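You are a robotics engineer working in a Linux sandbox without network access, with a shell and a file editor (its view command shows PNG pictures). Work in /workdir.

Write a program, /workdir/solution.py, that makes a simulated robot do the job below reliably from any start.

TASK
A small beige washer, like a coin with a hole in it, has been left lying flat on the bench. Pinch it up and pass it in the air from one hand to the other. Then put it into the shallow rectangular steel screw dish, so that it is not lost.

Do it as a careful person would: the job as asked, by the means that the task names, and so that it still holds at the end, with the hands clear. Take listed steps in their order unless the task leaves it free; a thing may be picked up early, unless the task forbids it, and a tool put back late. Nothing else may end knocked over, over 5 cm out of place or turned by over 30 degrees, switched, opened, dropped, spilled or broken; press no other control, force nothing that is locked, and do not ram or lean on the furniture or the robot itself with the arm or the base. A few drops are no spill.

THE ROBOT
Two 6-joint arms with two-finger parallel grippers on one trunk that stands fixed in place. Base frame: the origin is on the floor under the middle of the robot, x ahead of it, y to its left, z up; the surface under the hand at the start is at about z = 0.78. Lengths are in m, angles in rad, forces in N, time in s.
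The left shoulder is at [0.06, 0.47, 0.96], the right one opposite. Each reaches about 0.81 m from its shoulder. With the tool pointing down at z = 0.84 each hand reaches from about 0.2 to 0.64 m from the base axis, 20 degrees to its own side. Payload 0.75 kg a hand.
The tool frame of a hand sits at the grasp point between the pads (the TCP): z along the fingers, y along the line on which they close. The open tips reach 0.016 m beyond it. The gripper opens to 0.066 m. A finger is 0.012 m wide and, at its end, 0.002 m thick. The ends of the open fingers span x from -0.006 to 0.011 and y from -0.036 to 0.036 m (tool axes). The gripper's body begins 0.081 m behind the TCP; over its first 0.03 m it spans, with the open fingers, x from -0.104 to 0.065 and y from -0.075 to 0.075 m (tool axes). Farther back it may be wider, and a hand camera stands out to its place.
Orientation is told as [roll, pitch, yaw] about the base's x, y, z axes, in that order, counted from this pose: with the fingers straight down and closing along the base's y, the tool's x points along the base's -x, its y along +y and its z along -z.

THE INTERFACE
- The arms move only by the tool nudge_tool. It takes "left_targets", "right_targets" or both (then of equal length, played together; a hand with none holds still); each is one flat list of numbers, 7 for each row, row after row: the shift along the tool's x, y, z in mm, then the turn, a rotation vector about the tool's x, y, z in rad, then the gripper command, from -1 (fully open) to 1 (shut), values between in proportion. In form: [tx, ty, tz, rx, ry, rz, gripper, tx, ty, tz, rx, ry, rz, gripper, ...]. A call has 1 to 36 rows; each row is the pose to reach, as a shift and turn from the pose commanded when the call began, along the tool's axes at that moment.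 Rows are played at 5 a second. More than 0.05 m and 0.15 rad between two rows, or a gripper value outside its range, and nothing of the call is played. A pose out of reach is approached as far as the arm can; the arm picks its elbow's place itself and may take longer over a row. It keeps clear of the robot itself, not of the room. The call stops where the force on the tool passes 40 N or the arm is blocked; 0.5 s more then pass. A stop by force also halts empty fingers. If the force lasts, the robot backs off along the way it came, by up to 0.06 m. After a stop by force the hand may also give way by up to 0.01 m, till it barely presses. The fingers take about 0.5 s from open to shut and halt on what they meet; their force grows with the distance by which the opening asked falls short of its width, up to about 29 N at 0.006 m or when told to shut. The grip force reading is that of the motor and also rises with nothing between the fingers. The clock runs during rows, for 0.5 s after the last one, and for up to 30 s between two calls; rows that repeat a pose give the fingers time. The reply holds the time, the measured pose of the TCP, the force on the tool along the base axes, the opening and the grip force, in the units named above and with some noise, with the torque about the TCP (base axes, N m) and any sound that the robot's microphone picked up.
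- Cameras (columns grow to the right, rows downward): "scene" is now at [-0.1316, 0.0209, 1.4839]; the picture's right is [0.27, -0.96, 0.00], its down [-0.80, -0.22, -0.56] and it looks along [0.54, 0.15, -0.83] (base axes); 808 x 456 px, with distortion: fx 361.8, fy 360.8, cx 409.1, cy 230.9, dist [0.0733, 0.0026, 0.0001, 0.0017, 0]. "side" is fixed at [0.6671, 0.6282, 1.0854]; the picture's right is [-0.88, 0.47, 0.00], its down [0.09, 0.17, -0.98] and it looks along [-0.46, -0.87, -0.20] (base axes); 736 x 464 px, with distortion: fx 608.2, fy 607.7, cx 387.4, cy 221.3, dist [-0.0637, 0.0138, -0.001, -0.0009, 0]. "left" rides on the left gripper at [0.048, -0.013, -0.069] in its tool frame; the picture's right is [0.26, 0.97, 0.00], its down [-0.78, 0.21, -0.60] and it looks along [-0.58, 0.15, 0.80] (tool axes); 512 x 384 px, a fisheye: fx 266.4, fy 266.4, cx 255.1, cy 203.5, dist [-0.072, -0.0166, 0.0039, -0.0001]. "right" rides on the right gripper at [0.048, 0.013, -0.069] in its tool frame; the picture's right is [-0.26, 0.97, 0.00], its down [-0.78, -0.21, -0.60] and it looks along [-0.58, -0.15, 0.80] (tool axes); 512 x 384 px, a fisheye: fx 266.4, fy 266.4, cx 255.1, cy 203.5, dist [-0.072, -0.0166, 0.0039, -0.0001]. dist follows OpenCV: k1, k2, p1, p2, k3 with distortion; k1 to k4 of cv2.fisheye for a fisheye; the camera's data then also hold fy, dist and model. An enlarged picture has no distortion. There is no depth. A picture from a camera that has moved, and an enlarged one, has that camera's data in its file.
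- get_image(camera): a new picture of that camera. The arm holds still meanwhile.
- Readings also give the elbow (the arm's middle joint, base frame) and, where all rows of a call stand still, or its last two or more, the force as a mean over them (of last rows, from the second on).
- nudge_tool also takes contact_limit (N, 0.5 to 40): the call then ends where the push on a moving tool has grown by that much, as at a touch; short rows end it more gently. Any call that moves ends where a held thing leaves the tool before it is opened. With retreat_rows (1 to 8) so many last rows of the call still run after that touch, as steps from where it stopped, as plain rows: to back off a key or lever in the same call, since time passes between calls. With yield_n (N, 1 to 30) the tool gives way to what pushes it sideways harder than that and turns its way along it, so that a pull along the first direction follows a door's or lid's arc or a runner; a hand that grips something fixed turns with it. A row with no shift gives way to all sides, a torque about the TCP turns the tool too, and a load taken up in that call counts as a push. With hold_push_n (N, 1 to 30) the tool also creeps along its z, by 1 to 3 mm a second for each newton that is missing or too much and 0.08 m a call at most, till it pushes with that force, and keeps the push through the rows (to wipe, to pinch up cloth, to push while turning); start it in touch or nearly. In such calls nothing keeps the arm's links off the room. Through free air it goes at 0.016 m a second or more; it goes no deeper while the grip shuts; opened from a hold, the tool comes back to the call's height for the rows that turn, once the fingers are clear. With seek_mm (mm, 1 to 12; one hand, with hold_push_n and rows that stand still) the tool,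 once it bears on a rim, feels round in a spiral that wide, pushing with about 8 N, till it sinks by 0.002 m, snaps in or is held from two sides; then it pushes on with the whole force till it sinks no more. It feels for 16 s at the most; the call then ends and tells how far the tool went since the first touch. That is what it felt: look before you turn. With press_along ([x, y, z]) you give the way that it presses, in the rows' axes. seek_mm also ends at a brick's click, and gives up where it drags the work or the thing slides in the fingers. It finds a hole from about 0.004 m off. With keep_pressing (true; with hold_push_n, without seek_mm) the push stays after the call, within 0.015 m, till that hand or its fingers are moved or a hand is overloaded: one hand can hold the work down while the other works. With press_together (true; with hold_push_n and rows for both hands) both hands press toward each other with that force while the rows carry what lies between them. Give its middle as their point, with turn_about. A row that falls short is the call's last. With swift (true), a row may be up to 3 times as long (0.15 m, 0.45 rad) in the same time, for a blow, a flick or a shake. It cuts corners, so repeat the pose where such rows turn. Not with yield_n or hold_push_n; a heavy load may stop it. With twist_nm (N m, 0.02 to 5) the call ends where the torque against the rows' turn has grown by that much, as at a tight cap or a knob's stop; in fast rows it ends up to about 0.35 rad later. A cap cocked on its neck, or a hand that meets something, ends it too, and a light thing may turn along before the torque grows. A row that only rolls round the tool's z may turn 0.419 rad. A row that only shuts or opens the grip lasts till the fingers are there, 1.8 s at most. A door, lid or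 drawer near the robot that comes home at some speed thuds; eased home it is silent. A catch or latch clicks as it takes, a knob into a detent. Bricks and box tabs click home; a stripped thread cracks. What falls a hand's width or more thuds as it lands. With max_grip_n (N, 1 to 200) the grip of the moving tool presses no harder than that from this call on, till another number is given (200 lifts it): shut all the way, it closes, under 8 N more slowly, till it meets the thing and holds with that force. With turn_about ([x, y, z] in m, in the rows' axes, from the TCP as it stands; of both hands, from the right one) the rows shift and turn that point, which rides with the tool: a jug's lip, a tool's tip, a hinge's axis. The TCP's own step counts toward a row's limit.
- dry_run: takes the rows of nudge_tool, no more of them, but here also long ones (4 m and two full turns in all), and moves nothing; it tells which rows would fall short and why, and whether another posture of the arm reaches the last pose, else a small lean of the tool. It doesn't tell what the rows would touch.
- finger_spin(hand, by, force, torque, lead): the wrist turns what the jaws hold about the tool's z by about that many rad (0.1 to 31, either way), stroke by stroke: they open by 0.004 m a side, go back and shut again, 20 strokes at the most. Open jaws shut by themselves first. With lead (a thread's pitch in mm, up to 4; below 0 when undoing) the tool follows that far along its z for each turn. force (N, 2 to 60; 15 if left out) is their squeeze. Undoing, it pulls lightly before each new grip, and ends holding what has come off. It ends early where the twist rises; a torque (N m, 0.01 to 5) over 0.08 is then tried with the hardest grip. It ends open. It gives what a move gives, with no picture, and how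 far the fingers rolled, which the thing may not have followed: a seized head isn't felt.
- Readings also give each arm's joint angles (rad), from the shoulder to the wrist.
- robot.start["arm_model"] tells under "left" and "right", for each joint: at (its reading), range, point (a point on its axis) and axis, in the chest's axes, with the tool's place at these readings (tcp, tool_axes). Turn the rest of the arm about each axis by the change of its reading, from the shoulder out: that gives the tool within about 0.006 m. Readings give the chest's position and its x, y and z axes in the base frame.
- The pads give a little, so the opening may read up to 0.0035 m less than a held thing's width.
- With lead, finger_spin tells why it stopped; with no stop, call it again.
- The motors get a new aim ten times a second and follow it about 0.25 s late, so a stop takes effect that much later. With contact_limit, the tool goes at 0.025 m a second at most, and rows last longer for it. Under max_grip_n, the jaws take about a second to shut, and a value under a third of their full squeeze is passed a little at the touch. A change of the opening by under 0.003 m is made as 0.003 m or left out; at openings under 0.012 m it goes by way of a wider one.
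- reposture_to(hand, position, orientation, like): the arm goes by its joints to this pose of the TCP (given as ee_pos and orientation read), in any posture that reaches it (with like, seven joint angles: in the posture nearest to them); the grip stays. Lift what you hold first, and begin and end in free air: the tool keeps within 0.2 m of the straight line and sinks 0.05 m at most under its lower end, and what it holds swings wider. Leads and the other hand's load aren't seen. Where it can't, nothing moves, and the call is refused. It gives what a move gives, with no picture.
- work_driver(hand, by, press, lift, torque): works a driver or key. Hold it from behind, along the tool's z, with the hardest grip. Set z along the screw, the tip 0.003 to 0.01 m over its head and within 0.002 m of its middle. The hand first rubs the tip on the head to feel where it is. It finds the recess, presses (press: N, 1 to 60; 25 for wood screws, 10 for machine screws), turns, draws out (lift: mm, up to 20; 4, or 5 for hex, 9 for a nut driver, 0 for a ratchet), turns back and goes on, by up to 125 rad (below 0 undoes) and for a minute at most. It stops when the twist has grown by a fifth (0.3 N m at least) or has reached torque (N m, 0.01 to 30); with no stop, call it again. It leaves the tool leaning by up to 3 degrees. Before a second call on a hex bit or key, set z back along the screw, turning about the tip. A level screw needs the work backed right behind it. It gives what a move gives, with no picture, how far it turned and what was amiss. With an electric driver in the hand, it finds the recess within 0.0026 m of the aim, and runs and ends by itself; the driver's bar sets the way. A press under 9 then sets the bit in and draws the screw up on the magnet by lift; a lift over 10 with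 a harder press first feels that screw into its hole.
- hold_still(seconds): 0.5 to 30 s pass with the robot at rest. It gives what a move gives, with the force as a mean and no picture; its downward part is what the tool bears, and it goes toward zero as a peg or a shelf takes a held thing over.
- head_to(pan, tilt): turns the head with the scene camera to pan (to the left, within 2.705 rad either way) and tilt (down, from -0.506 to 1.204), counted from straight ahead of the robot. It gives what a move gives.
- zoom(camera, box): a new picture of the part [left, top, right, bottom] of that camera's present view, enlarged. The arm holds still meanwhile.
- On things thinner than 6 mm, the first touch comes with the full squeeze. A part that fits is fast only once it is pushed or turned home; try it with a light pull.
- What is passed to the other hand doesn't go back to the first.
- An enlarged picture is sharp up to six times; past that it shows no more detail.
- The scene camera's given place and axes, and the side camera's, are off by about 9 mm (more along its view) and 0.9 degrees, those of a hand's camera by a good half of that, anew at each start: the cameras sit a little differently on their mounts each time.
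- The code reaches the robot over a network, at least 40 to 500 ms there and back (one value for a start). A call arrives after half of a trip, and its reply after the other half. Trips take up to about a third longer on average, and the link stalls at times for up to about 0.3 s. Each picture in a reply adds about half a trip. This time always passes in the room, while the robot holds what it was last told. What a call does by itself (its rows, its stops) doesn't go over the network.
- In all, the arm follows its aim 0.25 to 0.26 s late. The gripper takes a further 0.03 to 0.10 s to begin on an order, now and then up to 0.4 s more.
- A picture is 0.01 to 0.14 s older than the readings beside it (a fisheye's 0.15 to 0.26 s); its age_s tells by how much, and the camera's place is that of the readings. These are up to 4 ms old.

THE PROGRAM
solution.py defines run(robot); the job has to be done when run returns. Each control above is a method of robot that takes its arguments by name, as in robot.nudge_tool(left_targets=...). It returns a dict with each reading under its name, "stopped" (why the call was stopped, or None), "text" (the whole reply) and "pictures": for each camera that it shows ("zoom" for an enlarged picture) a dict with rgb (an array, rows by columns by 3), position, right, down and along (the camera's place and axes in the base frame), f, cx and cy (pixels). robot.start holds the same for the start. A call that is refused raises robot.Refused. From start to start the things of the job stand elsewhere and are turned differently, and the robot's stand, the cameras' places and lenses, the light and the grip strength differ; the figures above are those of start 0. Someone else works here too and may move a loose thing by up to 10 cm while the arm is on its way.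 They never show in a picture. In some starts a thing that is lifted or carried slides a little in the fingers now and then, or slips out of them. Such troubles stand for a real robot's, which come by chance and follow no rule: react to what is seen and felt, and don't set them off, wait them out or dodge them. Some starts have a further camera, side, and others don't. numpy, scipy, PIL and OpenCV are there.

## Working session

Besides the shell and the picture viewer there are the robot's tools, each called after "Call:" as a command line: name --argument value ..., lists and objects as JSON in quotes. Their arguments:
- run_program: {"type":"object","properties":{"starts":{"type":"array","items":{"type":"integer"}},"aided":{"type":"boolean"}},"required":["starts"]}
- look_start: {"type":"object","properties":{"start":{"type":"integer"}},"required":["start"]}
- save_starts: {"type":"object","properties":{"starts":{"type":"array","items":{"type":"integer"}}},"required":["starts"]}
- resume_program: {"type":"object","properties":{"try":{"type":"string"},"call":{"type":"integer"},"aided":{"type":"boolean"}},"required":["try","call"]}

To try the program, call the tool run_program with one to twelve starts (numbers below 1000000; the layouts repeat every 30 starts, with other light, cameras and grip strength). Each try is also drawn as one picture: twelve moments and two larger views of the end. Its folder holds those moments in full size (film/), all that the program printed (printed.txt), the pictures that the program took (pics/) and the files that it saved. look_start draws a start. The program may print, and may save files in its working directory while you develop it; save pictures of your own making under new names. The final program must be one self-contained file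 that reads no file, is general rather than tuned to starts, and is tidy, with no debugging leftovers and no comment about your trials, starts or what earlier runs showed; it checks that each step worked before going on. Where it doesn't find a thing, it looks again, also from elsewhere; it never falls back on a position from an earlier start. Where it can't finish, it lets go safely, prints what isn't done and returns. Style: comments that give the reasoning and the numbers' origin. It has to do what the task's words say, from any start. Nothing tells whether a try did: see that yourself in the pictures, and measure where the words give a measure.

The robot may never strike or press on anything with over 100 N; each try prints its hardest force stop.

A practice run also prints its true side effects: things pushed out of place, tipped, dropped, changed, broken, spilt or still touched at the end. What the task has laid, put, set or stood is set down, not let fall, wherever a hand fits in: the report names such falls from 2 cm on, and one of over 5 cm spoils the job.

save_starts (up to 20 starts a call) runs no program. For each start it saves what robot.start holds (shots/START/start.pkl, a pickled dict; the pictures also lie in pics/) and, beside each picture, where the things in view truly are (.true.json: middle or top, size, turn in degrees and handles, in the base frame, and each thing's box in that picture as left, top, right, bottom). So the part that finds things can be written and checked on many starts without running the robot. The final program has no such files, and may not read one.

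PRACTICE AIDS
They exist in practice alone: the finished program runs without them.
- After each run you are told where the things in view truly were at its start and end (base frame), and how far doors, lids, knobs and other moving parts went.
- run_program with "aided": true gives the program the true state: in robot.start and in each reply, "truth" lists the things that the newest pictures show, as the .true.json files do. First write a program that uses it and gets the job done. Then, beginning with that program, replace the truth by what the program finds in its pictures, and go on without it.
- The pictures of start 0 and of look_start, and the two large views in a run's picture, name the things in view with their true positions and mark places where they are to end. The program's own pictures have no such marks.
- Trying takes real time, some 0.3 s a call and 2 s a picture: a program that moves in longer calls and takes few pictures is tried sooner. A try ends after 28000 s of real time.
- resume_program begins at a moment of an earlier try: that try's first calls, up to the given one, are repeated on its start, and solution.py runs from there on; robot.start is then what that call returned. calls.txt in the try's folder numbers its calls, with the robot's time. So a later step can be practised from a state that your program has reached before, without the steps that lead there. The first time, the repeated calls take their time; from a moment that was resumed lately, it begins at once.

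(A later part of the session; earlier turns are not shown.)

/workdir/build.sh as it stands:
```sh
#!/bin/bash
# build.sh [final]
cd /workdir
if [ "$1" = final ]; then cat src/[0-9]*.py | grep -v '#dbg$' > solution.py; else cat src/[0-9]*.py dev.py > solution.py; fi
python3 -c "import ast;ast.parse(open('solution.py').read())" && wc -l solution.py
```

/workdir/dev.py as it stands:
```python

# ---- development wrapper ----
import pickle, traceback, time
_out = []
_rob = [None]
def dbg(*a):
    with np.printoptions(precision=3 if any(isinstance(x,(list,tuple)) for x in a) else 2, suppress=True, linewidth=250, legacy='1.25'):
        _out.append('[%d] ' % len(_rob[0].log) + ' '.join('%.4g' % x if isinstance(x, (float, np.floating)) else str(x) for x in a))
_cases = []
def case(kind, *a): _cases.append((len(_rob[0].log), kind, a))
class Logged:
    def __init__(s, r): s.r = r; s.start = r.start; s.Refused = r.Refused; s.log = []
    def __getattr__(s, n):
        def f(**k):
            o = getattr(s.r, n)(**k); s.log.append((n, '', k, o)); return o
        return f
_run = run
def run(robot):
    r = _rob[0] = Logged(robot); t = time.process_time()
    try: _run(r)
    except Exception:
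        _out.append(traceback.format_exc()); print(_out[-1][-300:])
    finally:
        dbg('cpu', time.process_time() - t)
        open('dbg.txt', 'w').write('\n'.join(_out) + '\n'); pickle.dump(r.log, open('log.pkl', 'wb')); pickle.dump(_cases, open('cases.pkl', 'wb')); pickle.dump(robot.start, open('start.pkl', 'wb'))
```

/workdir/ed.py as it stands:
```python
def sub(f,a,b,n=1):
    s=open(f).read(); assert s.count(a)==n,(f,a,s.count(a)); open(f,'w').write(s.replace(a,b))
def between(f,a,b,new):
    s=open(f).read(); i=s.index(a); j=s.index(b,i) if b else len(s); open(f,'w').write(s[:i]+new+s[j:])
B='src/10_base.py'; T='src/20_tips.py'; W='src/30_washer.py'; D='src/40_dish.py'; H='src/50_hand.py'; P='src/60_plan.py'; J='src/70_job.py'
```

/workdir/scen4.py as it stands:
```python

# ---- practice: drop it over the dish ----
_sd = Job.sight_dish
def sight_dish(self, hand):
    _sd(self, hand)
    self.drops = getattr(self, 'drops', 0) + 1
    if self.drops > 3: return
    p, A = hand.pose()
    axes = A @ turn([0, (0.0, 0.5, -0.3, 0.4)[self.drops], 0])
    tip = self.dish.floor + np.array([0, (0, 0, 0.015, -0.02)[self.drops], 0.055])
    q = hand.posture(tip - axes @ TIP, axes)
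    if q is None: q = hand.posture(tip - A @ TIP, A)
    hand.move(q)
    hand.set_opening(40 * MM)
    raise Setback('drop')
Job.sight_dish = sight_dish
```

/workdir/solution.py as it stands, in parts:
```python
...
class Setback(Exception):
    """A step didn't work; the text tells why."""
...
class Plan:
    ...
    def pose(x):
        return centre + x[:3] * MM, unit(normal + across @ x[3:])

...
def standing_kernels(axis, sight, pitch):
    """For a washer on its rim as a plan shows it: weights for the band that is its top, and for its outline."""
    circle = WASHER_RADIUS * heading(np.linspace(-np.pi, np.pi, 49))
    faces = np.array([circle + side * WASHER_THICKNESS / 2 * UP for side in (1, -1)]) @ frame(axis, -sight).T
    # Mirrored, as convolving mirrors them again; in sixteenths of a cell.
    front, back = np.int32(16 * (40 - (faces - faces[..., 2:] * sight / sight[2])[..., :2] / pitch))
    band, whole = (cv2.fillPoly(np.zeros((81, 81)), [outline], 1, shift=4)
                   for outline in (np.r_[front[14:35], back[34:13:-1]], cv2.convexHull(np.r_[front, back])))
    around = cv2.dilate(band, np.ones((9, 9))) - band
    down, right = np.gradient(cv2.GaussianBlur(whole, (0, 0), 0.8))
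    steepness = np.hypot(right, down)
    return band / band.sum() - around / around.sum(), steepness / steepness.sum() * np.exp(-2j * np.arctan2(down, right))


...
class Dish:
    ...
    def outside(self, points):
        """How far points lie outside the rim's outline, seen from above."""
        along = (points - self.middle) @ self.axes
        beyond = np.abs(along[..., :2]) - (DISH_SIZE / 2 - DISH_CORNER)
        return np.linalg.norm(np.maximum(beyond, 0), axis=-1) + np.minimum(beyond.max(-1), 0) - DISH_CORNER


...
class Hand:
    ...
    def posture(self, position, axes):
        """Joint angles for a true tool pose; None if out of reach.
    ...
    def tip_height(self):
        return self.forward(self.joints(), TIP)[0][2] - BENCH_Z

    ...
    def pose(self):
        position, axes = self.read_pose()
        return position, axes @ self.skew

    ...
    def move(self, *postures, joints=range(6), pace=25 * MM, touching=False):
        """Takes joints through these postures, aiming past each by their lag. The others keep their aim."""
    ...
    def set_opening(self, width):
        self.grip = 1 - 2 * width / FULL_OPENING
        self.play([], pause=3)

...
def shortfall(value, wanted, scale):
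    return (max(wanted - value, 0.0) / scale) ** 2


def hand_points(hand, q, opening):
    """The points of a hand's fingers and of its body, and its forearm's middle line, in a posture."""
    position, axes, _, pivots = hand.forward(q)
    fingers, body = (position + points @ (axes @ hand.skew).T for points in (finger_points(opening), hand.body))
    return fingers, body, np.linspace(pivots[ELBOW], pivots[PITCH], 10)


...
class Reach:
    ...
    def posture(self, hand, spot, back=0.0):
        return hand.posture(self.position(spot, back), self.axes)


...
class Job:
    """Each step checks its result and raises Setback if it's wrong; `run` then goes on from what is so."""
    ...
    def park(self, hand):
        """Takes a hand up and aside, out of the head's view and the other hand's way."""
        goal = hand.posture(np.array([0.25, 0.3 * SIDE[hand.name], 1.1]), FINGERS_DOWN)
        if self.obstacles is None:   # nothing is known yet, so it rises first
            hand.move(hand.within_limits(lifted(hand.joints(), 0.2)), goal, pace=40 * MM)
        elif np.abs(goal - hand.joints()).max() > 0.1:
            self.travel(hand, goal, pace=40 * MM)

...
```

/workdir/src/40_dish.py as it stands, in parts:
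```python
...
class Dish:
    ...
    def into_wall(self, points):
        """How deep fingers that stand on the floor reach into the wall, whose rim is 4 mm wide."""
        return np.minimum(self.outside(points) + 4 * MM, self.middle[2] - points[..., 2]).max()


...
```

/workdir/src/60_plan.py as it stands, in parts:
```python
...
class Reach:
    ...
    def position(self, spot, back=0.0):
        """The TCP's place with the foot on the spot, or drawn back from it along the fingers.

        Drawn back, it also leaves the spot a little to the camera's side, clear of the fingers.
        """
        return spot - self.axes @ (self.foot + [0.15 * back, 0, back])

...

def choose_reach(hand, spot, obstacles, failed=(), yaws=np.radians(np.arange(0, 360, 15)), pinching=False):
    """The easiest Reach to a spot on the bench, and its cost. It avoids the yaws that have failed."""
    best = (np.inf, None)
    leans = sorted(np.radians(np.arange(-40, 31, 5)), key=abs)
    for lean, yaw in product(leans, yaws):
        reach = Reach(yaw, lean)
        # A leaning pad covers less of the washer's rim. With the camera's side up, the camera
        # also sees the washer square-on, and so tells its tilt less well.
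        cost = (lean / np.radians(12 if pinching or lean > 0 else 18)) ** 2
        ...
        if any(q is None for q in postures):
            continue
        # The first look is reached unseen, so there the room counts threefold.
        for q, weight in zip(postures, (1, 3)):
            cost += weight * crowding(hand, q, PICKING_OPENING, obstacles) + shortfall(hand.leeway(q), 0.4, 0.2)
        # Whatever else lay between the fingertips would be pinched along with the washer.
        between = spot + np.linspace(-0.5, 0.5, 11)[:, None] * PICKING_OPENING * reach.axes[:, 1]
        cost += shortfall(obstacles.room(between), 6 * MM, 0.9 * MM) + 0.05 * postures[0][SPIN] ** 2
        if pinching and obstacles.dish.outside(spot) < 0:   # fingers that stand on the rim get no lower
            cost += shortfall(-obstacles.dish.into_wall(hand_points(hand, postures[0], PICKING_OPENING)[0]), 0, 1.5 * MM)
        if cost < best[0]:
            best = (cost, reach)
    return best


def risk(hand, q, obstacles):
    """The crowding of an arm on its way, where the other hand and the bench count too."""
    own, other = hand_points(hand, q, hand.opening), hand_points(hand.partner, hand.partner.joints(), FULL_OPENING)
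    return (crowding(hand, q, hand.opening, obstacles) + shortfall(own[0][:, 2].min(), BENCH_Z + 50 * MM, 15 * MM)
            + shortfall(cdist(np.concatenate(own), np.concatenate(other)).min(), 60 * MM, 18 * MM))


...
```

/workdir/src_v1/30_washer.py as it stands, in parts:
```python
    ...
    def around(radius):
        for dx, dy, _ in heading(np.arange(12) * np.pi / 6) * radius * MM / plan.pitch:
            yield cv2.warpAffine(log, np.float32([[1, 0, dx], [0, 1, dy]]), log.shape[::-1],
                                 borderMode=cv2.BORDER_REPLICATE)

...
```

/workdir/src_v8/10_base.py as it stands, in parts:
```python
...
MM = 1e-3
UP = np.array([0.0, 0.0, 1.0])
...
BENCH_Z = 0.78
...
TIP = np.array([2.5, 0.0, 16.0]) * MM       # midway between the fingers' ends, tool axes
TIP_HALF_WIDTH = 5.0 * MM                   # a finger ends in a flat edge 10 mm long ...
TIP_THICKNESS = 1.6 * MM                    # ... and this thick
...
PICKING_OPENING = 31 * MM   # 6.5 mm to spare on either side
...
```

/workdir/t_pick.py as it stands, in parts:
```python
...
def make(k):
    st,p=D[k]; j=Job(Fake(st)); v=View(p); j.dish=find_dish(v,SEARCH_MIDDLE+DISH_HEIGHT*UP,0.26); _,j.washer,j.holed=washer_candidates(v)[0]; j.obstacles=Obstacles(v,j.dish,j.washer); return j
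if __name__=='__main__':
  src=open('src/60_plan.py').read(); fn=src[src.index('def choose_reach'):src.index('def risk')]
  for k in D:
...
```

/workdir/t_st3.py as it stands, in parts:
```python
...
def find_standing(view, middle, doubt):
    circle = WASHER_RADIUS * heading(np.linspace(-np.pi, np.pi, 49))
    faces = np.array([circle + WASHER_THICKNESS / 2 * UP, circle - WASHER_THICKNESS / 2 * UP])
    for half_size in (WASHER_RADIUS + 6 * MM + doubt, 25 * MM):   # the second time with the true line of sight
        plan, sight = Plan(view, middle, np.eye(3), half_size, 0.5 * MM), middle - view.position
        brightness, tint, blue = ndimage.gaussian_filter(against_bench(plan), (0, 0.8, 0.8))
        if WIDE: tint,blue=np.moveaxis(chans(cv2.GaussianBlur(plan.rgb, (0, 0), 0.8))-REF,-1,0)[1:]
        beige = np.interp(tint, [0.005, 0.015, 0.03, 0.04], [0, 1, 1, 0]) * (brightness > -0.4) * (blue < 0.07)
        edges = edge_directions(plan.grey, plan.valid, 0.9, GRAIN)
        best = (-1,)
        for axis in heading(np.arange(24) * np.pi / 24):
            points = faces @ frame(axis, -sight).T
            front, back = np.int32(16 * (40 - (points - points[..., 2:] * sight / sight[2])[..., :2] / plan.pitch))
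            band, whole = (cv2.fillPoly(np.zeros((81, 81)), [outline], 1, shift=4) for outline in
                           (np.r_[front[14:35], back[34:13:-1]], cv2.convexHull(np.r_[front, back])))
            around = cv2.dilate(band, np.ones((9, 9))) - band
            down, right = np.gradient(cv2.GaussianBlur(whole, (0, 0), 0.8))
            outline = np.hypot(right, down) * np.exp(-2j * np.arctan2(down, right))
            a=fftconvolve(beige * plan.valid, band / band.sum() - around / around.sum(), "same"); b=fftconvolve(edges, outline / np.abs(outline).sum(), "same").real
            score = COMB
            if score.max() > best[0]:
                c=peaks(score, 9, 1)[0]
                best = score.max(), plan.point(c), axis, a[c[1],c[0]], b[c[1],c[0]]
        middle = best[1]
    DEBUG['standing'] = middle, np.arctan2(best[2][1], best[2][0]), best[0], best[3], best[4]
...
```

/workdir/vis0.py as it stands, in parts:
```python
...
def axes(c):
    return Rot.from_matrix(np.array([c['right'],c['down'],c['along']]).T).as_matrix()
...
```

```bash
cd /workdir && cat > t_wall.py <<'E'
from lib import *
exec(open('t_pick.py').read().split("if __name__")[0].split('\n',1)[1])
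src=open('src/60_plan.py').read(); fn=src[src.index('def choose_reach'):src.index('def risk')]
def dense(reach,spot,dish):
    pts=np.array([TIP + [sx * min(TIP_HALF_WIDTH + 0.33 * back, 25 * MM), sy * (PICKING_OPENING / 2 + out), -back]
                     for back in np.arange(0,40,1) * MM for out in (0, min(TIP_THICKNESS + 0.45 * back, 25 * MM)) for sx in (-1, 1) for sy in (-1, 1)])
    return dish.into_wall(reach.position(spot+3*MM*UP)+pts@reach.axes.T)*1e3
for k in list(D)[::5]:
    j=make(k); print('layout',k,(j.dish.middle[:2]*1e3).round(),round(np.degrees(j.dish.angle)))
    for off in ([0,20],[0,-20],[35,0],[-35,0],[22,20],[-22,-20],[28,16]):
        spot=j.dish.floor+j.dish.axes@np.r_[off,0]*MM; spot[2]=BENCH_Z
        o=[]
        for f in (fn.replace('if pinching and obstacles','if False and obstacles'),fn):
            exec(f); r=[choose_reach(h,spot,j.obstacles,pinching=True) for h in j.hands]
            o.append(' '.join('%s y%3.0f l%3.0f c%4.1f p%4.1f'%(n,np.degrees(re.yaw),np.degrees(re.lean),c,dense(re,spot,j.dish)) if re else n+' none' for n,(c,re) in zip('LR',r)))
        print('  ',off,' || '.join(o))
E
python3 t_wall.py
```

```text
layout 0 [483.  -2.] 90
   [0, 20] L y180 l 20 c10.8 p-0.7 R y180 l 20 c10.3 p-0.7 || L y180 l 20 c10.8 p-0.7 R y180 l 20 c10.3 p-0.7
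   [0, -20] L y180 l 30 c15.4 p-2.7 R y180 l 30 c14.8 p-2.7 || L y180 l 30 c15.4 p-2.7 R y180 l 30 c14.8 p-2.7
   [35, 0] L y 90 l 15 c 8.5 p-1.3 R y 60 l-25 c18.5 p 4.9 || L y 90 l 15 c 8.5 p-1.3 R y 75 l-25 c20.1 p 1.5
   [-35, 0] L y 90 l 30 c15.8 p-2.7 R y 90 l-20 c10.8 p-0.7 || L y 90 l 30 c15.8 p-2.7 R y 90 l-20 c10.8 p-0.7
   [22, 20] L y165 l 15 c11.4 p 2.0 R y 30 l-25 c14.7 p 4.9 || L y165 l 15 c12.7 p 2.0 R y195 l 20 c18.5 p 2.2
   [-22, -20] L y165 l 30 c19.4 p 1.4 R y180 l 25 c13.7 p-0.5 || L y165 l 30 c20.3 p 1.4 R y180 l 25 c13.7 p-0.5
   [28, 16] L y315 l-15 c10.9 p 4.0 R y210 l 25 c15.1 p 3.3 || L y330 l-15 c13.9 p 3.2 R y210 l 25 c19.8 p 3.3
layout 5 [470.  -2.] 90
   [0, 20] L y345 l-20 c11.4 p 2.0 R y180 l 20 c11.2 p-0.7 || L y180 l 20 c11.6 p-0.7 R y180 l 20 c11.2 p-0.7
   [0, -20] L y180 l 30 c11.6 p-2.7 R y180 l 30 c11.2 p-2.7 || L y180 l 30 c11.6 p-2.7 R y180 l 30 c11.2 p-2.7
   [35, 0] L y 90 l 15 c 7.1 p-1.3 R y 90 l-25 c14.5 p-2.7 || L y 90 l 15 c 7.1 p-1.3 R y 90 l-25 c14.5 p-2.7
   [-35, 0] L y 90 l 30 c13.0 p-2.7 R y 90 l-15 c 9.5 p-1.3 || L y 90 l 30 c13.0 p-2.7 R y 90 l-15 c 9.5 p-1.3
   [22, 20] L y165 l 15 c10.8 p 2.0 R y195 l 25 c12.8 p 2.6 || L y165 l 10 c11.6 p 1.8 R y195 l 20 c15.9 p 2.2
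   [-22, -20] L y165 l 30 c17.5 p 1.4 R y180 l 25 c12.4 p-0.5 || L y165 l 30 c18.5 p 1.4 R y180 l 25 c12.4 p-0.5
   [28, 16] L y330 l-15 c10.7 p 3.2 R y210 l 20 c14.0 p 2.7 || L y330 l-15 c13.4 p 3.2 R y210 l 20 c18.6 p 2.7
layout 10 [554.  51.] 91
   [0, 20] L y345 l-25 c12.7 p 2.6 R y 30 l-40 c35.3 p 6.0 || L y180 l 25 c14.3 p 0.2 R y 30 l-35 c49.6 p 5.3
   [0, -20] L y  0 l-35 c14.9 p-2.6 R none || L y  0 l-35 c14.9 p-2.6 R none
   [35, 0] L y105 l 25 c13.1 p 2.6 R none || L y 90 l 20 c14.2 p-0.6 R none
   [-35, 0] L y105 l 30 c21.4 p 1.2 R y 45 l-30 c61.6 p 6.8 || L y105 l 30 c22.0 p 1.2 R y 45 l-30 c87.6 p 6.8
   [22, 20] L y345 l-20 c12.1 p 2.4 R y 45 l-40 c51.3 p 7.1 || L y165 l 15 c13.6 p 2.2 R y 45 l-40 c75.7 p 7.1
   [-22, -20] L y345 l-35 c20.7 p 1.5 R y 30 l-40 c40.9 p 4.2 || L y345 l-35 c21.8 p 1.5 R y 30 l-40 c48.7 p 4.2
   [28, 16] L y330 l-20 c12.0 p 3.6 R none || L y330 l-20 c14.6 p 3.6 R none
layout 15 [448. -51.] 90
   [0, 20] L y345 l-30 c15.7 p 3.3 R y  0 l-10 c 5.6 p-1.4 || L y180 l 25 c18.8 p-0.2 R y  0 l-10 c 5.6 p-1.4
   [0, -20] L y165 l 30 c20.4 p 1.4 R y180 l 15 c 5.7 p-2.6 || L y165 l 30 c21.3 p 1.4 R y180 l 15 c 5.7 p-2.6
   [35, 0] L y 90 l 20 c10.7 p-0.7 R y270 l 15 c 5.5 p-2.6 || L y 90 l 20 c10.7 p-0.7 R y270 l 15 c 5.5 p-2.6
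   [-35, 0] L y 90 l 30 c19.8 p-2.7 R y270 l  0 c 5.5 p-1.8 || L y 90 l 30 c19.8 p-2.7 R y270 l  0 c 5.5 p-1.8
   [22, 20] L y165 l 20 c13.5 p 2.0 R y195 l  5 c10.0 p 2.3 || L y165 l 15 c16.0 p 2.0 R y180 l  5 c10.5 p 0.3
   [-22, -20] L y345 l-35 c26.4 p 1.3 R y  0 l-15 c 7.9 p-1.1 || L y345 l-35 c27.1 p 1.3 R y  0 l-15 c 7.9 p-1.1
   [28, 16] L y315 l-20 c12.2 p 4.2 R y210 l 10 c10.7 p 3.0 || L y330 l-20 c15.1 p 3.6 R y210 l  5 c15.1 p 3.0
layout 20 [489. -11.] 90
   [0, 20] L y180 l 25 c13.5 p-0.2 R y180 l 20 c 9.5 p-0.7 || L y180 l 25 c13.5 p-0.2 R y180 l 20 c 9.5 p-0.7
   [0, -20] L y165 l 30 c17.9 p 1.4 R y180 l 30 c13.9 p-2.7 || L y  0 l-35 c18.8 p-2.9 R y180 l 30 c13.9 p-2.7
   [35, 0] L y105 l 20 c11.6 p 2.0 R y 75 l-25 c18.1 p 1.5 || L y 90 l 20 c11.7 p-0.7 R y 75 l-25 c19.1 p 1.5
   [-35, 0] L y105 l 30 c19.0 p 1.4 R y 90 l-20 c 9.0 p-0.7 || L y 90 l 30 c19.6 p-2.7 R y 90 l-20 c 9.0 p-0.7
   [22, 20] L y165 l 20 c12.4 p 2.0 R y210 l 20 c14.2 p 4.4 || L y165 l 15 c14.1 p 2.0 R y195 l 20 c17.5 p 2.2
   [-22, -20] L y345 l-35 c22.2 p 1.3 R y180 l 25 c11.4 p-0.5 || L y345 l-35 c23.0 p 1.3 R y180 l 25 c11.4 p-0.5
   [28, 16] L y315 l-20 c11.9 p 4.2 R y 30 l-25 c15.3 p 3.3 || L y330 l-20 c15.6 p 3.6 R y 30 l-25 c20.1 p 3.3
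layout 25 [552. -24.] 91
   [0, 20] L y330 l-35 c24.2 p 5.5 R y 15 l-30 c14.5 p 3.1 || L y330 l-30 c34.5 p 5.4 R y180 l 25 c18.5 p 0.2
   [0, -20] L y330 l-40 c31.7 p 4.6 R y 15 l-35 c21.4 p 1.0 || L y330 l-40 c41.0 p 4.6 R y 15 l-35 c21.9 p 1.0
   [35, 0] L y300 l-35 c19.3 p 5.3 R y 60 l-35 c33.9 p 4.8 || L y300 l-30 c27.3 p 4.9 R y 75 l-35 c37.4 p 1.5
   [-35, 0] L y315 l-40 c49.9 p 4.6 R y 75 l-25 c19.1 p 2.6 || L y315 l-40 c69.1 p 4.6 R y 75 l-20 c23.5 p 2.4
   [22, 20] L y345 l-35 c19.9 p 4.1 R y 15 l-30 c18.1 p 3.3 || L y165 l 25 c26.8 p 2.6 R y195 l 25 c24.3 p 2.6
   [-22, -20] L none R y195 l 30 c18.0 p 1.2 || L none R y195 l 30 c18.9 p 1.2
   [28, 16] L y330 l-30 c18.8 p 4.0 R y210 l 30 c19.5 p 3.4 || L y150 l 25 c24.6 p 3.8 R y210 l 25 c26.3 p 3.2
```

```bash
cd /workdir && cat > e6.py <<'E'
from ed import *
sub(P, '''        if pinching and obstacles.dish.outside(spot) < 0:   # fingers that stand on the rim get no lower
            cost += shortfall(-obstacles.dish.into_wall(hand_points(hand, postures[0], PICKING_OPENING)[0]), 0, 1.5 * MM)
''', '''        if pinching and obstacles.dish.outside(spot) < 0:   # fingers that come to stand on its rim get no lower
            fingers = hand_points(hand, postures[0], PICKING_OPENING)[0]
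            cost += shortfall(-obstacles.dish.into_wall(fingers), MM, 1.5 * MM)
''')
sub(W, '''    steepness = np.hypot(right, down)
    return band / band.sum() - around / around.sum(), steepness / steepness.sum() * np.exp(-2j * np.arctan2(down, right))
''', '''    outline = np.hypot(right, down) * np.exp(-2j * np.arctan2(down, right))
    return band / band.sum() - around / around.sum(), outline / np.abs(outline).sum()
''')
sub(W, '''    band, whole = (cv2.fillPoly(np.zeros((81, 81)), [outline], 1, shift=4)
                   for outline in (''', '''    band, whole = (cv2.fillPoly(np.zeros((81, 81)), [corners], 1, shift=4)
                   for corners in (''')
E
python3 e6.py; ./build.sh final; awk 'length>120 {print FILENAME": "FNR": "length}' solution.py; grep -n "dbg\|DEBUG\|case(" solution.py; ./build.sh; cat scen4.py >> solution.py
```

```text
1530 solution.py
1596 solution.py
```

Call:
run_program --starts '[15,0,25]'

```text
start 15: the program ran to its end; ended at 1019 s after 482 calls; force stops 0; side effects: none; picture: runs/033_start15/film.png
truly, at the start (base frame, m): washer middle [0.318, -0.05, 0.781], turned 161.0 degrees; screw dish top [0.44, -0.05, 0.783], turned -90.0 degrees; fan rotor middle [0.347, -0.31, 0.885], turned to -0.0 degrees (shut 0.0, open 360.0); black test lead middle [0.299, 0.139, 0.789]; fume fan middle [0.35, -0.31, 0.867], turned -90.0 degrees; battery middle [0.25, -0.038, 0.787], turned -10.0 degrees; screw dish middle [0.44, -0.05, 0.787], turned -90.0 degrees; fume fan switch middle [0.309, -0.265, 0.802], turned to -12.0 degrees (shut -12.0, open 12.0); black test probe middle [0.461, 0.21, 0.785], turned -148.0 degrees; fork terminal middle [0.41, 0.242, 0.785], turned -90.0 degrees; fume fan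 plug middle [0.39, -0.453, 0.88], turned -180.0 degrees; scorched fuse middle [0.271, -0.18, 0.783], turned -60.0 degrees; battery middle [0.25, -0.112, 0.787], turned 5.0 degrees; bench power supply switch middle [0.514, -0.274, 0.814], turned to -12.0 degrees (shut -12.0, open 12.0); red test lead middle [0.267, 0.269, 0.793]; pliers middle [0.557, 0.085, 0.788], turned -98.0 degrees
truly, at the end (base frame, m): washer middle [0.507, -0.049, 0.781], turned 88.0 degrees; screw dish top [0.459, -0.039, 0.783], turned -77.0 degrees; fan rotor middle [0.347, -0.31, 0.885], turned to -0.0 degrees (shut 0.0, open 360.0); fume fan middle [0.35, -0.31, 0.867], turned -90.0 degrees; black meter plug middle [0.288, 0.308, 0.812], turned -84.0 degrees; red meter plug middle [0.301, 0.309, 0.812], turned -84.0 degrees; fume fan plug middle [0.39, -0.453, 0.88], turned -180.0 degrees; multimeter dial middle [0.331, 0.338, 0.81], turned to 0.0 degrees (shut 0.0, open 324.0); fume fan switch middle [0.309, -0.265, 0.802], turned to -12.0 degrees (shut -12.0, open 12.0); red test lead middle [0.267, 0.269, 0.793]; red test probe middle [0.341, 0.385, 0.81], turned -91.0 degrees; multimeter middle [0.336, 0.339, 0.794], turned -84.0 degrees; scorched fuse middle [0.271, -0.18, 0.783], turned -60.0 degrees; fume fan cord middle [0.379, -0.42, 0.802]; black test lead middle [0.299, 0.139, 0.789]; fork terminal middle [0.41, 0.242, 0.785], turned -90.0 degrees
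truly, parts that move: fan rotor turns from 0 (shut) to 360 (open) degrees: -0 at the start, -0 to -0 on the way, -0 at the end; fume fan switch turns from -12 (shut) to 12 (open) degrees: -12 at the start, -12 to -12 on the way, -12 at the end; bench power supply switch turns from -12 (shut) to 12 (open) degrees: -12 at the start, -12 to -12 on the way, -12 at the end; voltage dial turns from 0 (shut) to 270 (open) degrees: 0 at the start, 0 to 0 on the way, 0 at the end; multimeter dial turns from 0 (shut) to 324 (open) degrees: 0 at the start, 0 to 0 on the way, 0 at the end; soldering station switch turns from -12 (shut) to 12 (open) degrees: -12 at the start, -12 to -12 on the way, -12 at the end; temperature dial turns from 0 (shut) to 270 (open) degrees: 0 at the start, 0 to 0 on the way, 0 at the end; lighter lever slides from 0 (shut) to 3 (open) mm: -0 at the start, -0 to -0 on the way, -0 at the end
Setback: drop.
Setback: drop.
Setback: the left arm didn't finish its move (stopped in row 10 (left hand): the held thing left the tool; the commanded pose is now the measured one).
Setback: the washer stood on its rim, and has been pushed over.
Setback: the left arm didn't finish its move (stopped in row 23 (left hand): the held thing left the tool; the commanded pose is now the measured one).
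Setback: the washer stood on its rim, and has been pushed over.
Setback: the washer is no longer where it was.
Setback: the fingertips didn't come down beside the washer.
Setback: the left arm can't reach where it has to go.
Setback: the washer isn't seen standing on its rim.
Setback: no hand can get at the washer.
Setback: no hand can get at the washer.
Setback: the washer stood on its rim, and has been pushed over.
Setback: the washer stood on its rim, and has been pushed over.
Setback: the washer isn't seen standing on its rim.
Not done: the washer was passed, but isn't known to lie in the dish.

start 0: the program ran to its end; ended at 1022 s after 508 calls; force stops 0; side effects: none; picture: runs/033_start0/film.png
truly, at the start (base frame, m): washer middle [0.36, 0.011, 0.781], turned 112.0 degrees; screw dish top [0.49, 0.0, 0.783], turned -90.0 degrees; fan rotor middle [0.397, -0.26, 0.885], turned to -0.0 degrees (shut 0.0, open 360.0); scorched fuse middle [0.321, -0.13, 0.783], turned -60.0 degrees; battery middle [0.3, -0.062, 0.787], turned 5.0 degrees; fume fan switch middle [0.359, -0.215, 0.802], turned to -12.0 degrees (shut -12.0, open 12.0); fume fan middle [0.4, -0.26, 0.867], turned -90.0 degrees; battery middle [0.3, 0.012, 0.787], turned -10.0 degrees; black test lead middle [0.349, 0.189, 0.789]; screw dish middle [0.49, 0.0, 0.787], turned -90.0 degrees; red test lead middle [0.317, 0.319, 0.793]; bench power supply switch middle [0.564, -0.224, 0.814], turned to -12.0 degrees (shut -12.0, open 12.0); black meter plug middle [0.338, 0.358, 0.812], turned -84.0 degrees; red meter plug middle [0.351, 0.359, 0.812], turned -84.0 degrees; fume fan plug middle [0.44, -0.403, 0.88], turned 180.0 degrees; voltage dial middle [0.556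, -0.278, 0.813], turned to 0.0 degrees (shut 0.0, open 270.0)
truly, at the end (base frame, m): washer middle [0.462, -0.046, 0.785], turned 112.0 degrees; screw dish top [0.485, -0.013, 0.783], turned -90.0 degrees; fan rotor middle [0.397, -0.26, 0.885], turned to -0.0 degrees (shut 0.0, open 360.0); fume fan plug middle [0.44, -0.403, 0.88], turned 180.0 degrees; fume fan middle [0.4, -0.26, 0.867], turned -90.0 degrees; black meter plug middle [0.338, 0.358, 0.812], turned -84.0 degrees; red meter plug middle [0.351, 0.359, 0.812], turned -84.0 degrees; red test lead middle [0.317, 0.319, 0.793]; fume fan switch middle [0.359, -0.215, 0.802], turned to -12.0 degrees (shut -12.0, open 12.0); multimeter dial middle [0.381, 0.388, 0.81], turned to 0.0 degrees (shut 0.0, open 324.0); red test probe middle [0.391, 0.435, 0.81], turned -91.0 degrees; multimeter middle [0.386, 0.389, 0.794], turned -84.0 degrees; fume fan cord middle [0.429, -0.37, 0.802]; black test lead middle [0.349, 0.189, 0.789]; plastic chip middle [0.317, 0.436, 0.781], turned -90.0 degrees; scorched fuse middle [0.321, -0.13, 0.783], turned -60.0 degrees
truly, parts that move: fan rotor turns from 0 (shut) to 360 (open) degrees: -0 at the start, -0 to -0 on the way, -0 at the end; fume fan switch turns from -12 (shut) to 12 (open) degrees: -12 at the start, -12 to -12 on the way, -12 at the end; bench power supply switch turns from -12 (shut) to 12 (open) degrees: -12 at the start, -12 to -12 on the way, -12 at the end; voltage dial turns from 0 (shut) to 270 (open) degrees: 0 at the start, 0 to 0 on the way, 0 at the end; multimeter dial turns from 0 (shut) to 324 (open) degrees: 0 at the start, 0 to 0 on the way, 0 at the end; soldering station switch turns from -12 (shut) to 12 (open) degrees: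 -12 at the start, -12 to -12 on the way, -12 at the end; lighter lever slides from 0 (shut) to 3 (open) mm: -0 at the start, -0 to -0 on the way, -0 at the end; temperature dial turns from 0 (shut) to 270 (open) degrees: 0 at the start, 0 to 0 on the way, 0 at the end
Setback: drop.
Setback: drop.
Setback: the fingertips didn't come down beside the washer.
Setback: the right arm can't reach where it has to go.
Setback: the fingertips didn't come down beside the washer.
Setback: the right arm can't reach where it has to go.
Setback: the washer isn't seen standing on its rim.
Setback: no hand can get at the washer.
Setback: no hand can get at the washer.
Setback: the fingertips didn't come down beside the washer.
Setback: the right arm can't reach where it has to go.
Setback: the fingertips didn't come down beside the washer.
Setback: the washer is no longer where it was.
Setback: no hand can get at the washer.
Setback: drop.
Not done: the washer was passed, but isn't known to lie in the dish.

start 25: the program ran to its end; ended at 289 s after 156 calls; force stops 0; side effects: none; picture: runs/033_start25/film.png
truly, at the start (base frame, m): washer middle [0.513, 0.08, 0.781], turned -99.0 degrees; screw dish top [0.54, 0.0, 0.783], turned -90.0 degrees; fan rotor middle [0.447, -0.26, 0.885], turned to -0.0 degrees (shut 0.0, open 360.0); fume fan middle [0.45, -0.26, 0.867], turned -90.0 degrees; fume fan switch middle [0.409, -0.215, 0.802], turned to -12.0 degrees (shut -12.0, open 12.0); scorched fuse middle [0.371, -0.13, 0.783], turned -60.0 degrees; battery middle [0.35, -0.062, 0.787], turned 5.0 degrees; black test lead middle [0.399, 0.189, 0.789]; red test lead middle [0.367, 0.319, 0.793]; black meter plug middle [0.388, 0.358, 0.812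], turned -84.0 degrees; red meter plug middle [0.401, 0.359, 0.812], turned -84.0 degrees; battery middle [0.35, 0.012, 0.787], turned -10.0 degrees; multimeter dial middle [0.431, 0.388, 0.81], turned to 0.0 degrees (shut 0.0, open 324.0); fume fan plug middle [0.49, -0.403, 0.88], turned 180.0 degrees; fork terminal middle [0.51, 0.292, 0.785], turned -90.0 degrees; multimeter middle [0.436, 0.389, 0.794], turned -84.0 degrees
truly, at the end (base frame, m): washer middle [0.545, 0.004, 0.785], turned -70.0 degrees; screw dish top [0.54, 0.002, 0.783], turned -90.0 degrees; fan rotor middle [0.447, -0.26, 0.885], turned to -0.0 degrees (shut 0.0, open 360.0); black meter plug middle [0.388, 0.358, 0.812], turned -84.0 degrees; red meter plug middle [0.401, 0.359, 0.812], turned -84.0 degrees; red test lead middle [0.367, 0.319, 0.793]; fume fan middle [0.45, -0.26, 0.867], turned -90.0 degrees; fume fan plug middle [0.49, -0.403, 0.88], turned 180.0 degrees; multimeter dial middle [0.431, 0.388, 0.81], turned to 0.0 degrees (shut 0.0, open 324.0); fume fan switch middle [0.409, -0.215, 0.802], turned to -12.0 degrees (shut -12.0, open 12.0); black test lead middle [0.399, 0.189, 0.789]; red test probe middle [0.441, 0.435, 0.81], turned -91.0 degrees; multimeter middle [0.436, 0.389, 0.794], turned -84.0 degrees; scorched fuse middle [0.371, -0.13, 0.783], turned -60.0 degrees; fume fan cord middle [0.479, -0.37, 0.802]; fork terminal middle [0.51, 0.292, 0.785], turned -90.0 degrees
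truly, parts that move: fan rotor turns from 0 (shut) to 360 (open) degrees: -0 at the start, -0 to -0 on the way, -0 at the end; fume fan switch turns from -12 (shut) to 12 (open) degrees: -12 at the start, -12 to -12 on the way, -12 at the end; multimeter dial turns from 0 (shut) to 324 (open) degrees: 0 at the start, 0 to 0 on the way, 0 at the end; bench power supply switch turns from -12 (shut) to 12 (open) degrees: -12 at the start, -12 to -12 on the way, -12 at the end; lighter lever slides from 0 (shut) to 3 (open) mm: -0 at the start, -0 to -0 on the way, -0 at the end; soldering station switch turns from -12 (shut) to 12 (open) degrees: -12 at the start, -12 to -12 on the way, -12 at the end; temperature dial turns from 0 (shut) to 270 (open) degrees: 0 at the start, 0 to 0 on the way, 0 at the end
Setback: drop.
Setback: drop.
Setback: drop.
Done: the washer was passed from hand to hand and lies in the dish.
```

```bash
cd /workdir && ./brief.sh 033; tail -45 runs/033_start0/dbg.txt | cut -c1-220; cat runs/033_start0/printed.txt | tail -5; ls runs/033_start0
```

```text
== runs/033_start0
5:S1.26/0.48 0.77 27:L[-0.5 -0.0 0.9] 0 48:M[-0.8 -1.0 -0.0] D0.88 63:SETBACK drop 67:S0.78/0.78 0.76 80:L[-0.0 -0.6 0.3] 20 D0.82 90:SETBACK drop 94:S0.87/0.78 0.80 106:L[-0.9 -1.0 -6.6] 30 114:L[-3.2 -0.9 -5.1] 30 120:L[-1.6 -0.4 -5.1] 30 125:L[-2.1 -0.8 -4.6] 30 132:L[-3.2 -1.3 -3.7 ] 30 134:SETBACK the fingertips didn't come down beside the washer 139:S0.97/0.78 0.78 142:SETBACK the right arm can't reach where it has to go 146:S0.87/0.78 0.80 149:S1.14/0.87 0.92 159:L[ 3.8 0.8 -6.9] -35 163:L[ 2.1 1.5 -6.5] -35 168:L[ 3.0 1.1 -5.8] -35 174:L[ 0.8 2.2 -5.8] -35 179:L[ 1.4 2.7 -4.3] -35 181:SETBACK the fingertips didn't come down beside the washer 186:S0.90/0.78 0.77 189:S1.16/0.90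 0.91 192:S1.30/1.16 0.91 196:SETBACK the right arm can't reach where it has to go 200:S0.92/0.78 0.76 203:S1.17/0.92 0.91 206:S1.29/1.17 0.91 209:S1.29/1.17 0.91 213:S1.29/1.17 0.91 216:S1.29/1.17 0.91 219:S1.29/1.17 0.91 224:SETBACK the washer isn't seen standing on its rim 228:S0.95/0.78 0.76 231:S1.14/0.95 0.90 234:S1.24/1.14 0.90 237:S1.24/1.14 0.90 241:S1.24/1.14 0.90 244:S1.24/1.14 0.90 247:S1.24/1.14 0.90 248:SETBACK no hand can get at the washer 251:S0.85/0.78 0.76 254:S1.20/0.85 0.89 257:S1.30/1.20 0.89 260:S1.30/1.20 0.89 264:S1.30/1.20 0.89 267:S1.30/1.20 0.89 270:S1.30/1.20 0.89 271:SETBACK no hand can get at the washer 274:S0.84/0.78 0.78 277:S1.18/0.84 0.89 291:L[ 2.1 -0.0 -6.7] -40 297:L[ 2.8 1.2 -5.6 ] -40 305:L[ 1.6 0.6 -6.2] -40 310:L[ 1.0 0.7 -5.6] -40 318:L[ 3.0 1.3 -4.6] -40 320:SETBACK the fingertips didn't come down beside the washer 325:S0.91/0.78 0.78 328:S1.12/0.91 0.90 331:S1.24/1.12 0.90 334:S1.24/1.12 0.90 338:S1.24/1.12 0.92 341:S1.24/1.12 0.92 344:S1.24/1.12 0.92 350:SETBACK the right arm can't reach where it has to go 354:S0.97/0.78 0.78 357:S1.15/0.97 0.86 360:S1.29/1.15 0.86 363:S1.29/1.15 0.86 367:S1.29/1.15 0.88 370:S1.29/1.15 0.88 373:S1.29/1.15 0.88 386:L[ 0.5 0.3 -3.5 ] -35 391:L[ 0.9 -1.3 -3.6] -35 399:L[ 0.0 1.2 -2.5] -35 405:L[ 1.2 -0.3 -2.6 ] -35 409:L[ 1.7 1.0 -1.1] -35 411:SETBACK the fingertips didn't come down beside the washer 416:S0.85/0.78 0.76 419:S1.10/0.85 0.88 422:S1.28/1.10 0.88 425:S1.28/1.10 0.88 429:S1.28/1.10 0.94 432:S1.28/1.10 0.94 435:S1.28/1.10 0.94 439:SETBACK the washer is no longer where it was 443:S0.95/0.78 0.75 446:S1.13/0.95 0.89 449:S1.27/1.13 0.89 452:S1.27/1.13 0.89 456:S1.27/1.13 0.93 459:S1.27/1.13 0.93 462:S1.27/1.13 0.93 463:SETBACK no hand can get at the washer 466:S0.94/0.78 0.75 469:S1.16/0.94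 0.86 472:S1.24/1.16 0.90 475:S1.24/1.16 0.90 479:S1.24/1.16 0.93 482:S1.24/1.16 0.93 485:S1.24/1.16 0.93 497:L[-1.0 0.8 0.1] -30 D0.88 507:SETBACK drop
== runs/033_start15
5:S1.71/0.58 0.93 28:L[-1.3 0.9 1.1] 0 48:M[-0.1 -1.0 0.2 ] D0.85 62:SETBACK drop 67:S0.88/0.78 0.93 80:L[ 0.5 1.2 -0.0] -35 D0.76 90:SETBACK drop 94:S1.39/0.78 0.94 106:L[0.0 1.1 0.3] 20 111:STOP stopped in row 10 (left hand): the held thing left the tool; the  111:SETBACK the left arm didn't finish its move (stopped in row 10 (left h 112:retake left True [ 0.1 49.3 5.2 -1.9 -1.4 0. ] 113:retake right True [-3.2 25.1 -0.0 2.5 0.4 -2. ] 117:S0.86/0.78 0.93 134:SETBACK the washer stood on its rim, and has been pushed over 139:S0.88/0.78 0.92 142:S0.94/0.88 0.92 152:L[1.0 2.0 0.7] 15 160:STOP stopped in row 23 (left hand): the held thing left the tool; the  160:SETBACK the left arm didn't finish its move (stopped in row 23 (left h 161:retake left True [ 0.4 53.6 -0.1 -1.9 4.6 -0. ] 162:retake right True [-3.2 25.5 0.2 2.5 0.5 -2. ] 167:S0.78/0.70 0.94 184:SETBACK the washer stood on its rim, and has been pushed over 189:S0.78/0.70 0.89 192:S0.78/0.70 0.89 195:S0.78/0.70 0.89 198:S0.78/0.70 0.89 202:S0.78/0.73 0.92 205:S0.78/0.73 0.92 208:S0.78/0.73 0.92 220:L[ 0.8 2.1 -3.1] -15 222:SETBACK the washer is no longer where it was 227:S0.78/0.70 0.89 230:S0.78/0.70 0.89 233:S0.78/0.71 0.89 236:S0.78/0.71 0.89 240:S0.78/0.77 0.90 243:S0.78/0.77 0.90 246:S0.78/0.77 0.90 258:L[ -3.1 1.4 -12.8] 30 264:L[ -3.3 2.1 -12.8] 30 268:L[ -3.9 2.5 -12.8] 30 272:L[ -3.1 2.4 -13.0] 30 280:L[ -2.9 5.0 -12.3] 30 282:SETBACK the fingertips didn't come down beside the washer 287:S0.78/0.70 0.89 290:S0.78/0.70 0.89 293:S0.78/0.70 0.89 296:S0.78/0.70 0.89 300:S0.78/0.70 0.89 303:S0.78/0.70 0.89 306:S0.78/0.70 0.89 315:SETBACK the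 left arm can't reach where it has to go 320:S0.78/0.70 0.89 323:S0.78/0.70 0.89 326:S0.78/0.70 0.89 329:S0.78/0.70 0.89 333:S0.78/0.70 0.89 336:S0.78/0.70 0.89 339:S0.78/0.70 0.89 345:SETBACK the washer isn't seen standing on its rim 349:S0.78/0.70 0.89 352:S0.78/0.70 0.89 355:S0.78/0.70 0.89 358:S0.78/0.70 0.89 362:S0.78/0.70 0.89 365:S0.91/0.78 0.89 365:SETBACK no hand can get at the washer 369:S0.78/0.70 0.89 372:S0.78/0.70 0.89 375:S0.78/0.70 0.89 378:S0.78/0.70 0.89 382:S0.78/0.70 0.89 385:S0.83/0.78 0.89 388:S0.83/0.78 0.89 389:SETBACK no hand can get at the washer 392:S0.78/0.70 0.89 395:S0.78/0.70 0.89 398:S0.78/0.70 0.89 401:S0.78/0.70 0.89 405:S0.78/0.70 0.89 408:S0.84/0.78 0.89 411:S0.84/0.78 0.89 428:SETBACK the washer stood on its rim, and has been pushed over 433:S0.78/0.70 0.89 448:SETBACK the washer stood on its rim, and has been pushed over 453:S0.78/0.70 0.88 456:S0.78/0.70 0.88 459:S0.78/0.70 0.88 462:S0.78/0.70 0.88 466:S0.78/0.70 0.88 469:S0.82/0.78 0.88 472:S0.82/0.78 0.88 480:SETBACK the washer isn't seen standing on its rim
== runs/033_start25
5:S1.17/0.55 0.94 27:L[0.8 0.6 0.8] 10 48:M[-0.8 -1.3 0.0] D0.93 62:SETBACK drop 66:S1.26/0.78 0.93 79:L[ 1.0 -0.1 0.4 ] 30 D0.93 89:SETBACK drop 93:S1.32/0.78 0.92 106:L[-0.3 -0.2 0.1] -35 D0.94 116:SETBACK drop 120:S1.28/0.78 0.93 132:L[-0.0 0.7 0.4] -25 D0.95 d0.69 d0.59 down-31 d0.67
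[502] lifted 0.0163
[503]    guess 0.4975
[503]    fit 0 34 [-0.14 -0.23  0.19 -0.    0.  ]
[503]    fit 0 35 [-0.06 -0.19  0.02 -0.    0.  ]
[503]    fit 0 8 [ 0.84 -0.13 -1.46 -0.03  0.02]
[503]    fit 0 12 [-0.   -0.27 -0.37 -0.02 -0.01]
[503]    guess 0.3539
[503]    fit 0 34 [-0.88  0.19 -2.15 -0.    0.25]
[503]    fit 0 36 [-0.81  0.21 -2.31 -0.    0.25]
[503]    fit 0 10 [-3.87 -0.3  -0.38 -0.09  0.61]
[503]    fit 0 15 [-4.54 -0.53  1.33 -0.02  0.19]
[503]    guess 0.5453
[503]    fit 0 25 [-1.44 -0.73  3.64  0.01 -0.  ]
[503]    fit 0 23 [-1.46 -0.71  3.71  0.01 -0.  ]
[503]    fit 0 8 [ 2.55  0.32 -5.   -0.08 -0.05]
[503]    fit 0 13 [ 2.76  0.69 -5.98 -0.08 -0.06]
[503]    guess 0.2155
[503]    fit 0 9 [ 1.85  0.39 -4.88  0.   -0.  ]
[503]    fit 0 14 [-0.3  -1.54 -2.74  0.25  0.3 ]
[503]    fit 0 18 [-0.78 -0.52  2.22 -0.03  0.4 ]
[503]    fit 0 19 [ 1.31  0.44 -1.57  0.01  0.4 ]
[503]    guess 0.4831
[503]    fit 0 11 [ 1.31  0.24 -5.95 -0.03 -0.05]
[503]    fit 0 13 [-0.34 -0.23 -3.1  -0.01 -0.01]
[503]    fit 0 6 [ 0.68  0.4  -2.24  0.01 -0.02]
[503]    fit 0 7 [ 0.89  0.69 -4.75 -0.01  0.05]
[503]    guess 0.2204
[503]    fit 0 15 [ 2.62  0.8  -2.36  0.03 -0.38]
[503]    fit 0 9 [ 1.34  0.67 -1.92 -0.03 -0.53]
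[503]    fit 0 11 [-2.5  -1.19  6.23 -0.03 -0.43]
[503]    fit 0 11 [-2.89 -0.73  5.85  0.07 -0.4 ]
[503]    guess 0.5002
[503]    fit 0 11 [ 2.12  0.35 -6.02 -0.11 -0.07]
[503]    fit 0 9 [ 1.53  0.17 -5.7  -0.03 -0.04]
[503]    fit 0 10 [  4.35   0.83 -10.2    0.02  -0.08]
[503]    fit 0 11 [ 3.94  0.91 -9.35  0.14  0.01]
[503]    held (array([ 2.369,  0.097, -2.126]), array([-28.106,  -0.297, -49.928]), array([ 0.183,  0.097, -0.083])) (0, 36)
[503]   travel right [0.0, 0.1, 0.2, 0.4, 0.5] ends 0.006428 0 [0.805 0.699 1.053 0.051 1.043 0.021]
[504]   move right err mrad [  3.092   1.111 -17.997  -3.558   1.119   3.436] tip [2.056 3.914 5.839] F [17.6, 19.0, -2.0]
[505] dish 0.8834 [487.5 -15.  794. ] 89
[506]   move right err mrad [  1.717  15.636 -16.617  -0.799  -0.926   3.153] tip [ 1.6    2.861 -3.54 ] F [1.0, 1.8, 5.4]
[507] SETBACK drop
[507]   travel right [0.1, 0.1, 0.2, 0.3, 0.5] ends 0 0 [ 0.699 -0.356  1.801  0.041  1.666  0.731]
[508]   move right err mrad [ -0.    -19.494   0.      0.     -0.     -0.   ] tip [-2.208 -3.032 -0.604] F [0.1, 0.6, 3.5]
[508] cpu 206.6
Setback: the fingertips didn't come down beside the washer.
Setback: the washer is no longer where it was.
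Setback: no hand can get at the washer.
Setback: drop.
Not done: the washer was passed, but isn't known to lie in the dish.
calls.txt
cases.pkl
dbg.txt
film
film.png
log.pkl
pics
printed.txt
solution.py
start.pkl
```

View /workdir/runs/033_start0/film.png

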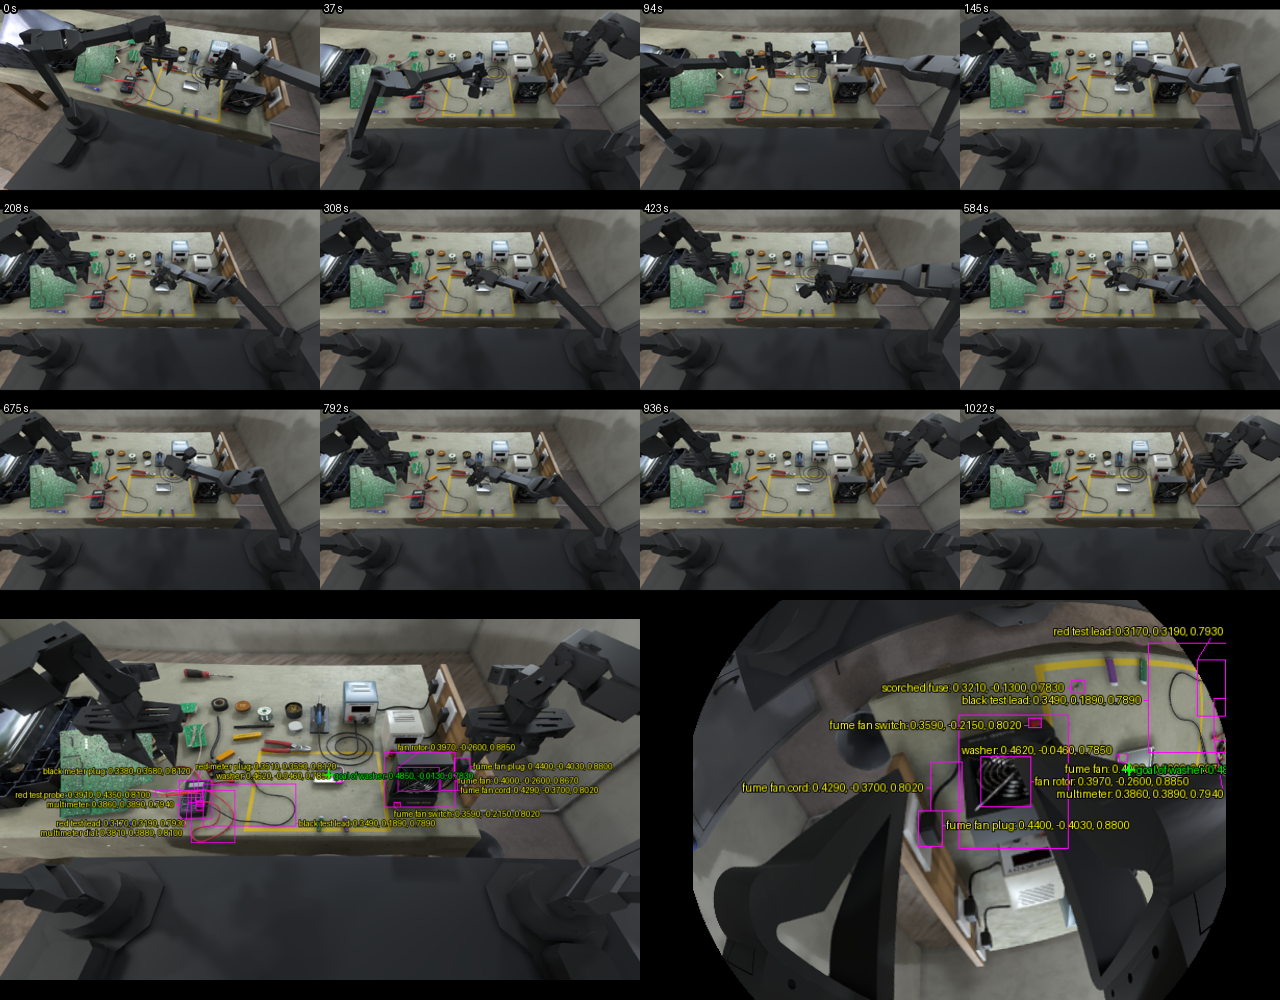

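```bash
cd /workdir && cat > scen5.py <<'E'

# ---- practice: it leaves the fingers over the dish, and stays where it lands ----
_sd = Job.sight_dish
def sight_dish(self, hand):
    _sd(self, hand)
    p, A = hand.pose()
    q = hand.posture(self.dish.floor + 0.085 * UP - A @ TIP, A)
    hand.move(q)
    print('tip height', hand.tip_height())
    hand.set_opening(40 * MM)
    self.park(hand)
    Job.attempt = lambda self: None
    raise Setback('drop')
Job.sight_dish = sight_dish
E
./build.sh; cat scen5.py >> solution.py
```

```text
1596 solution.py
```

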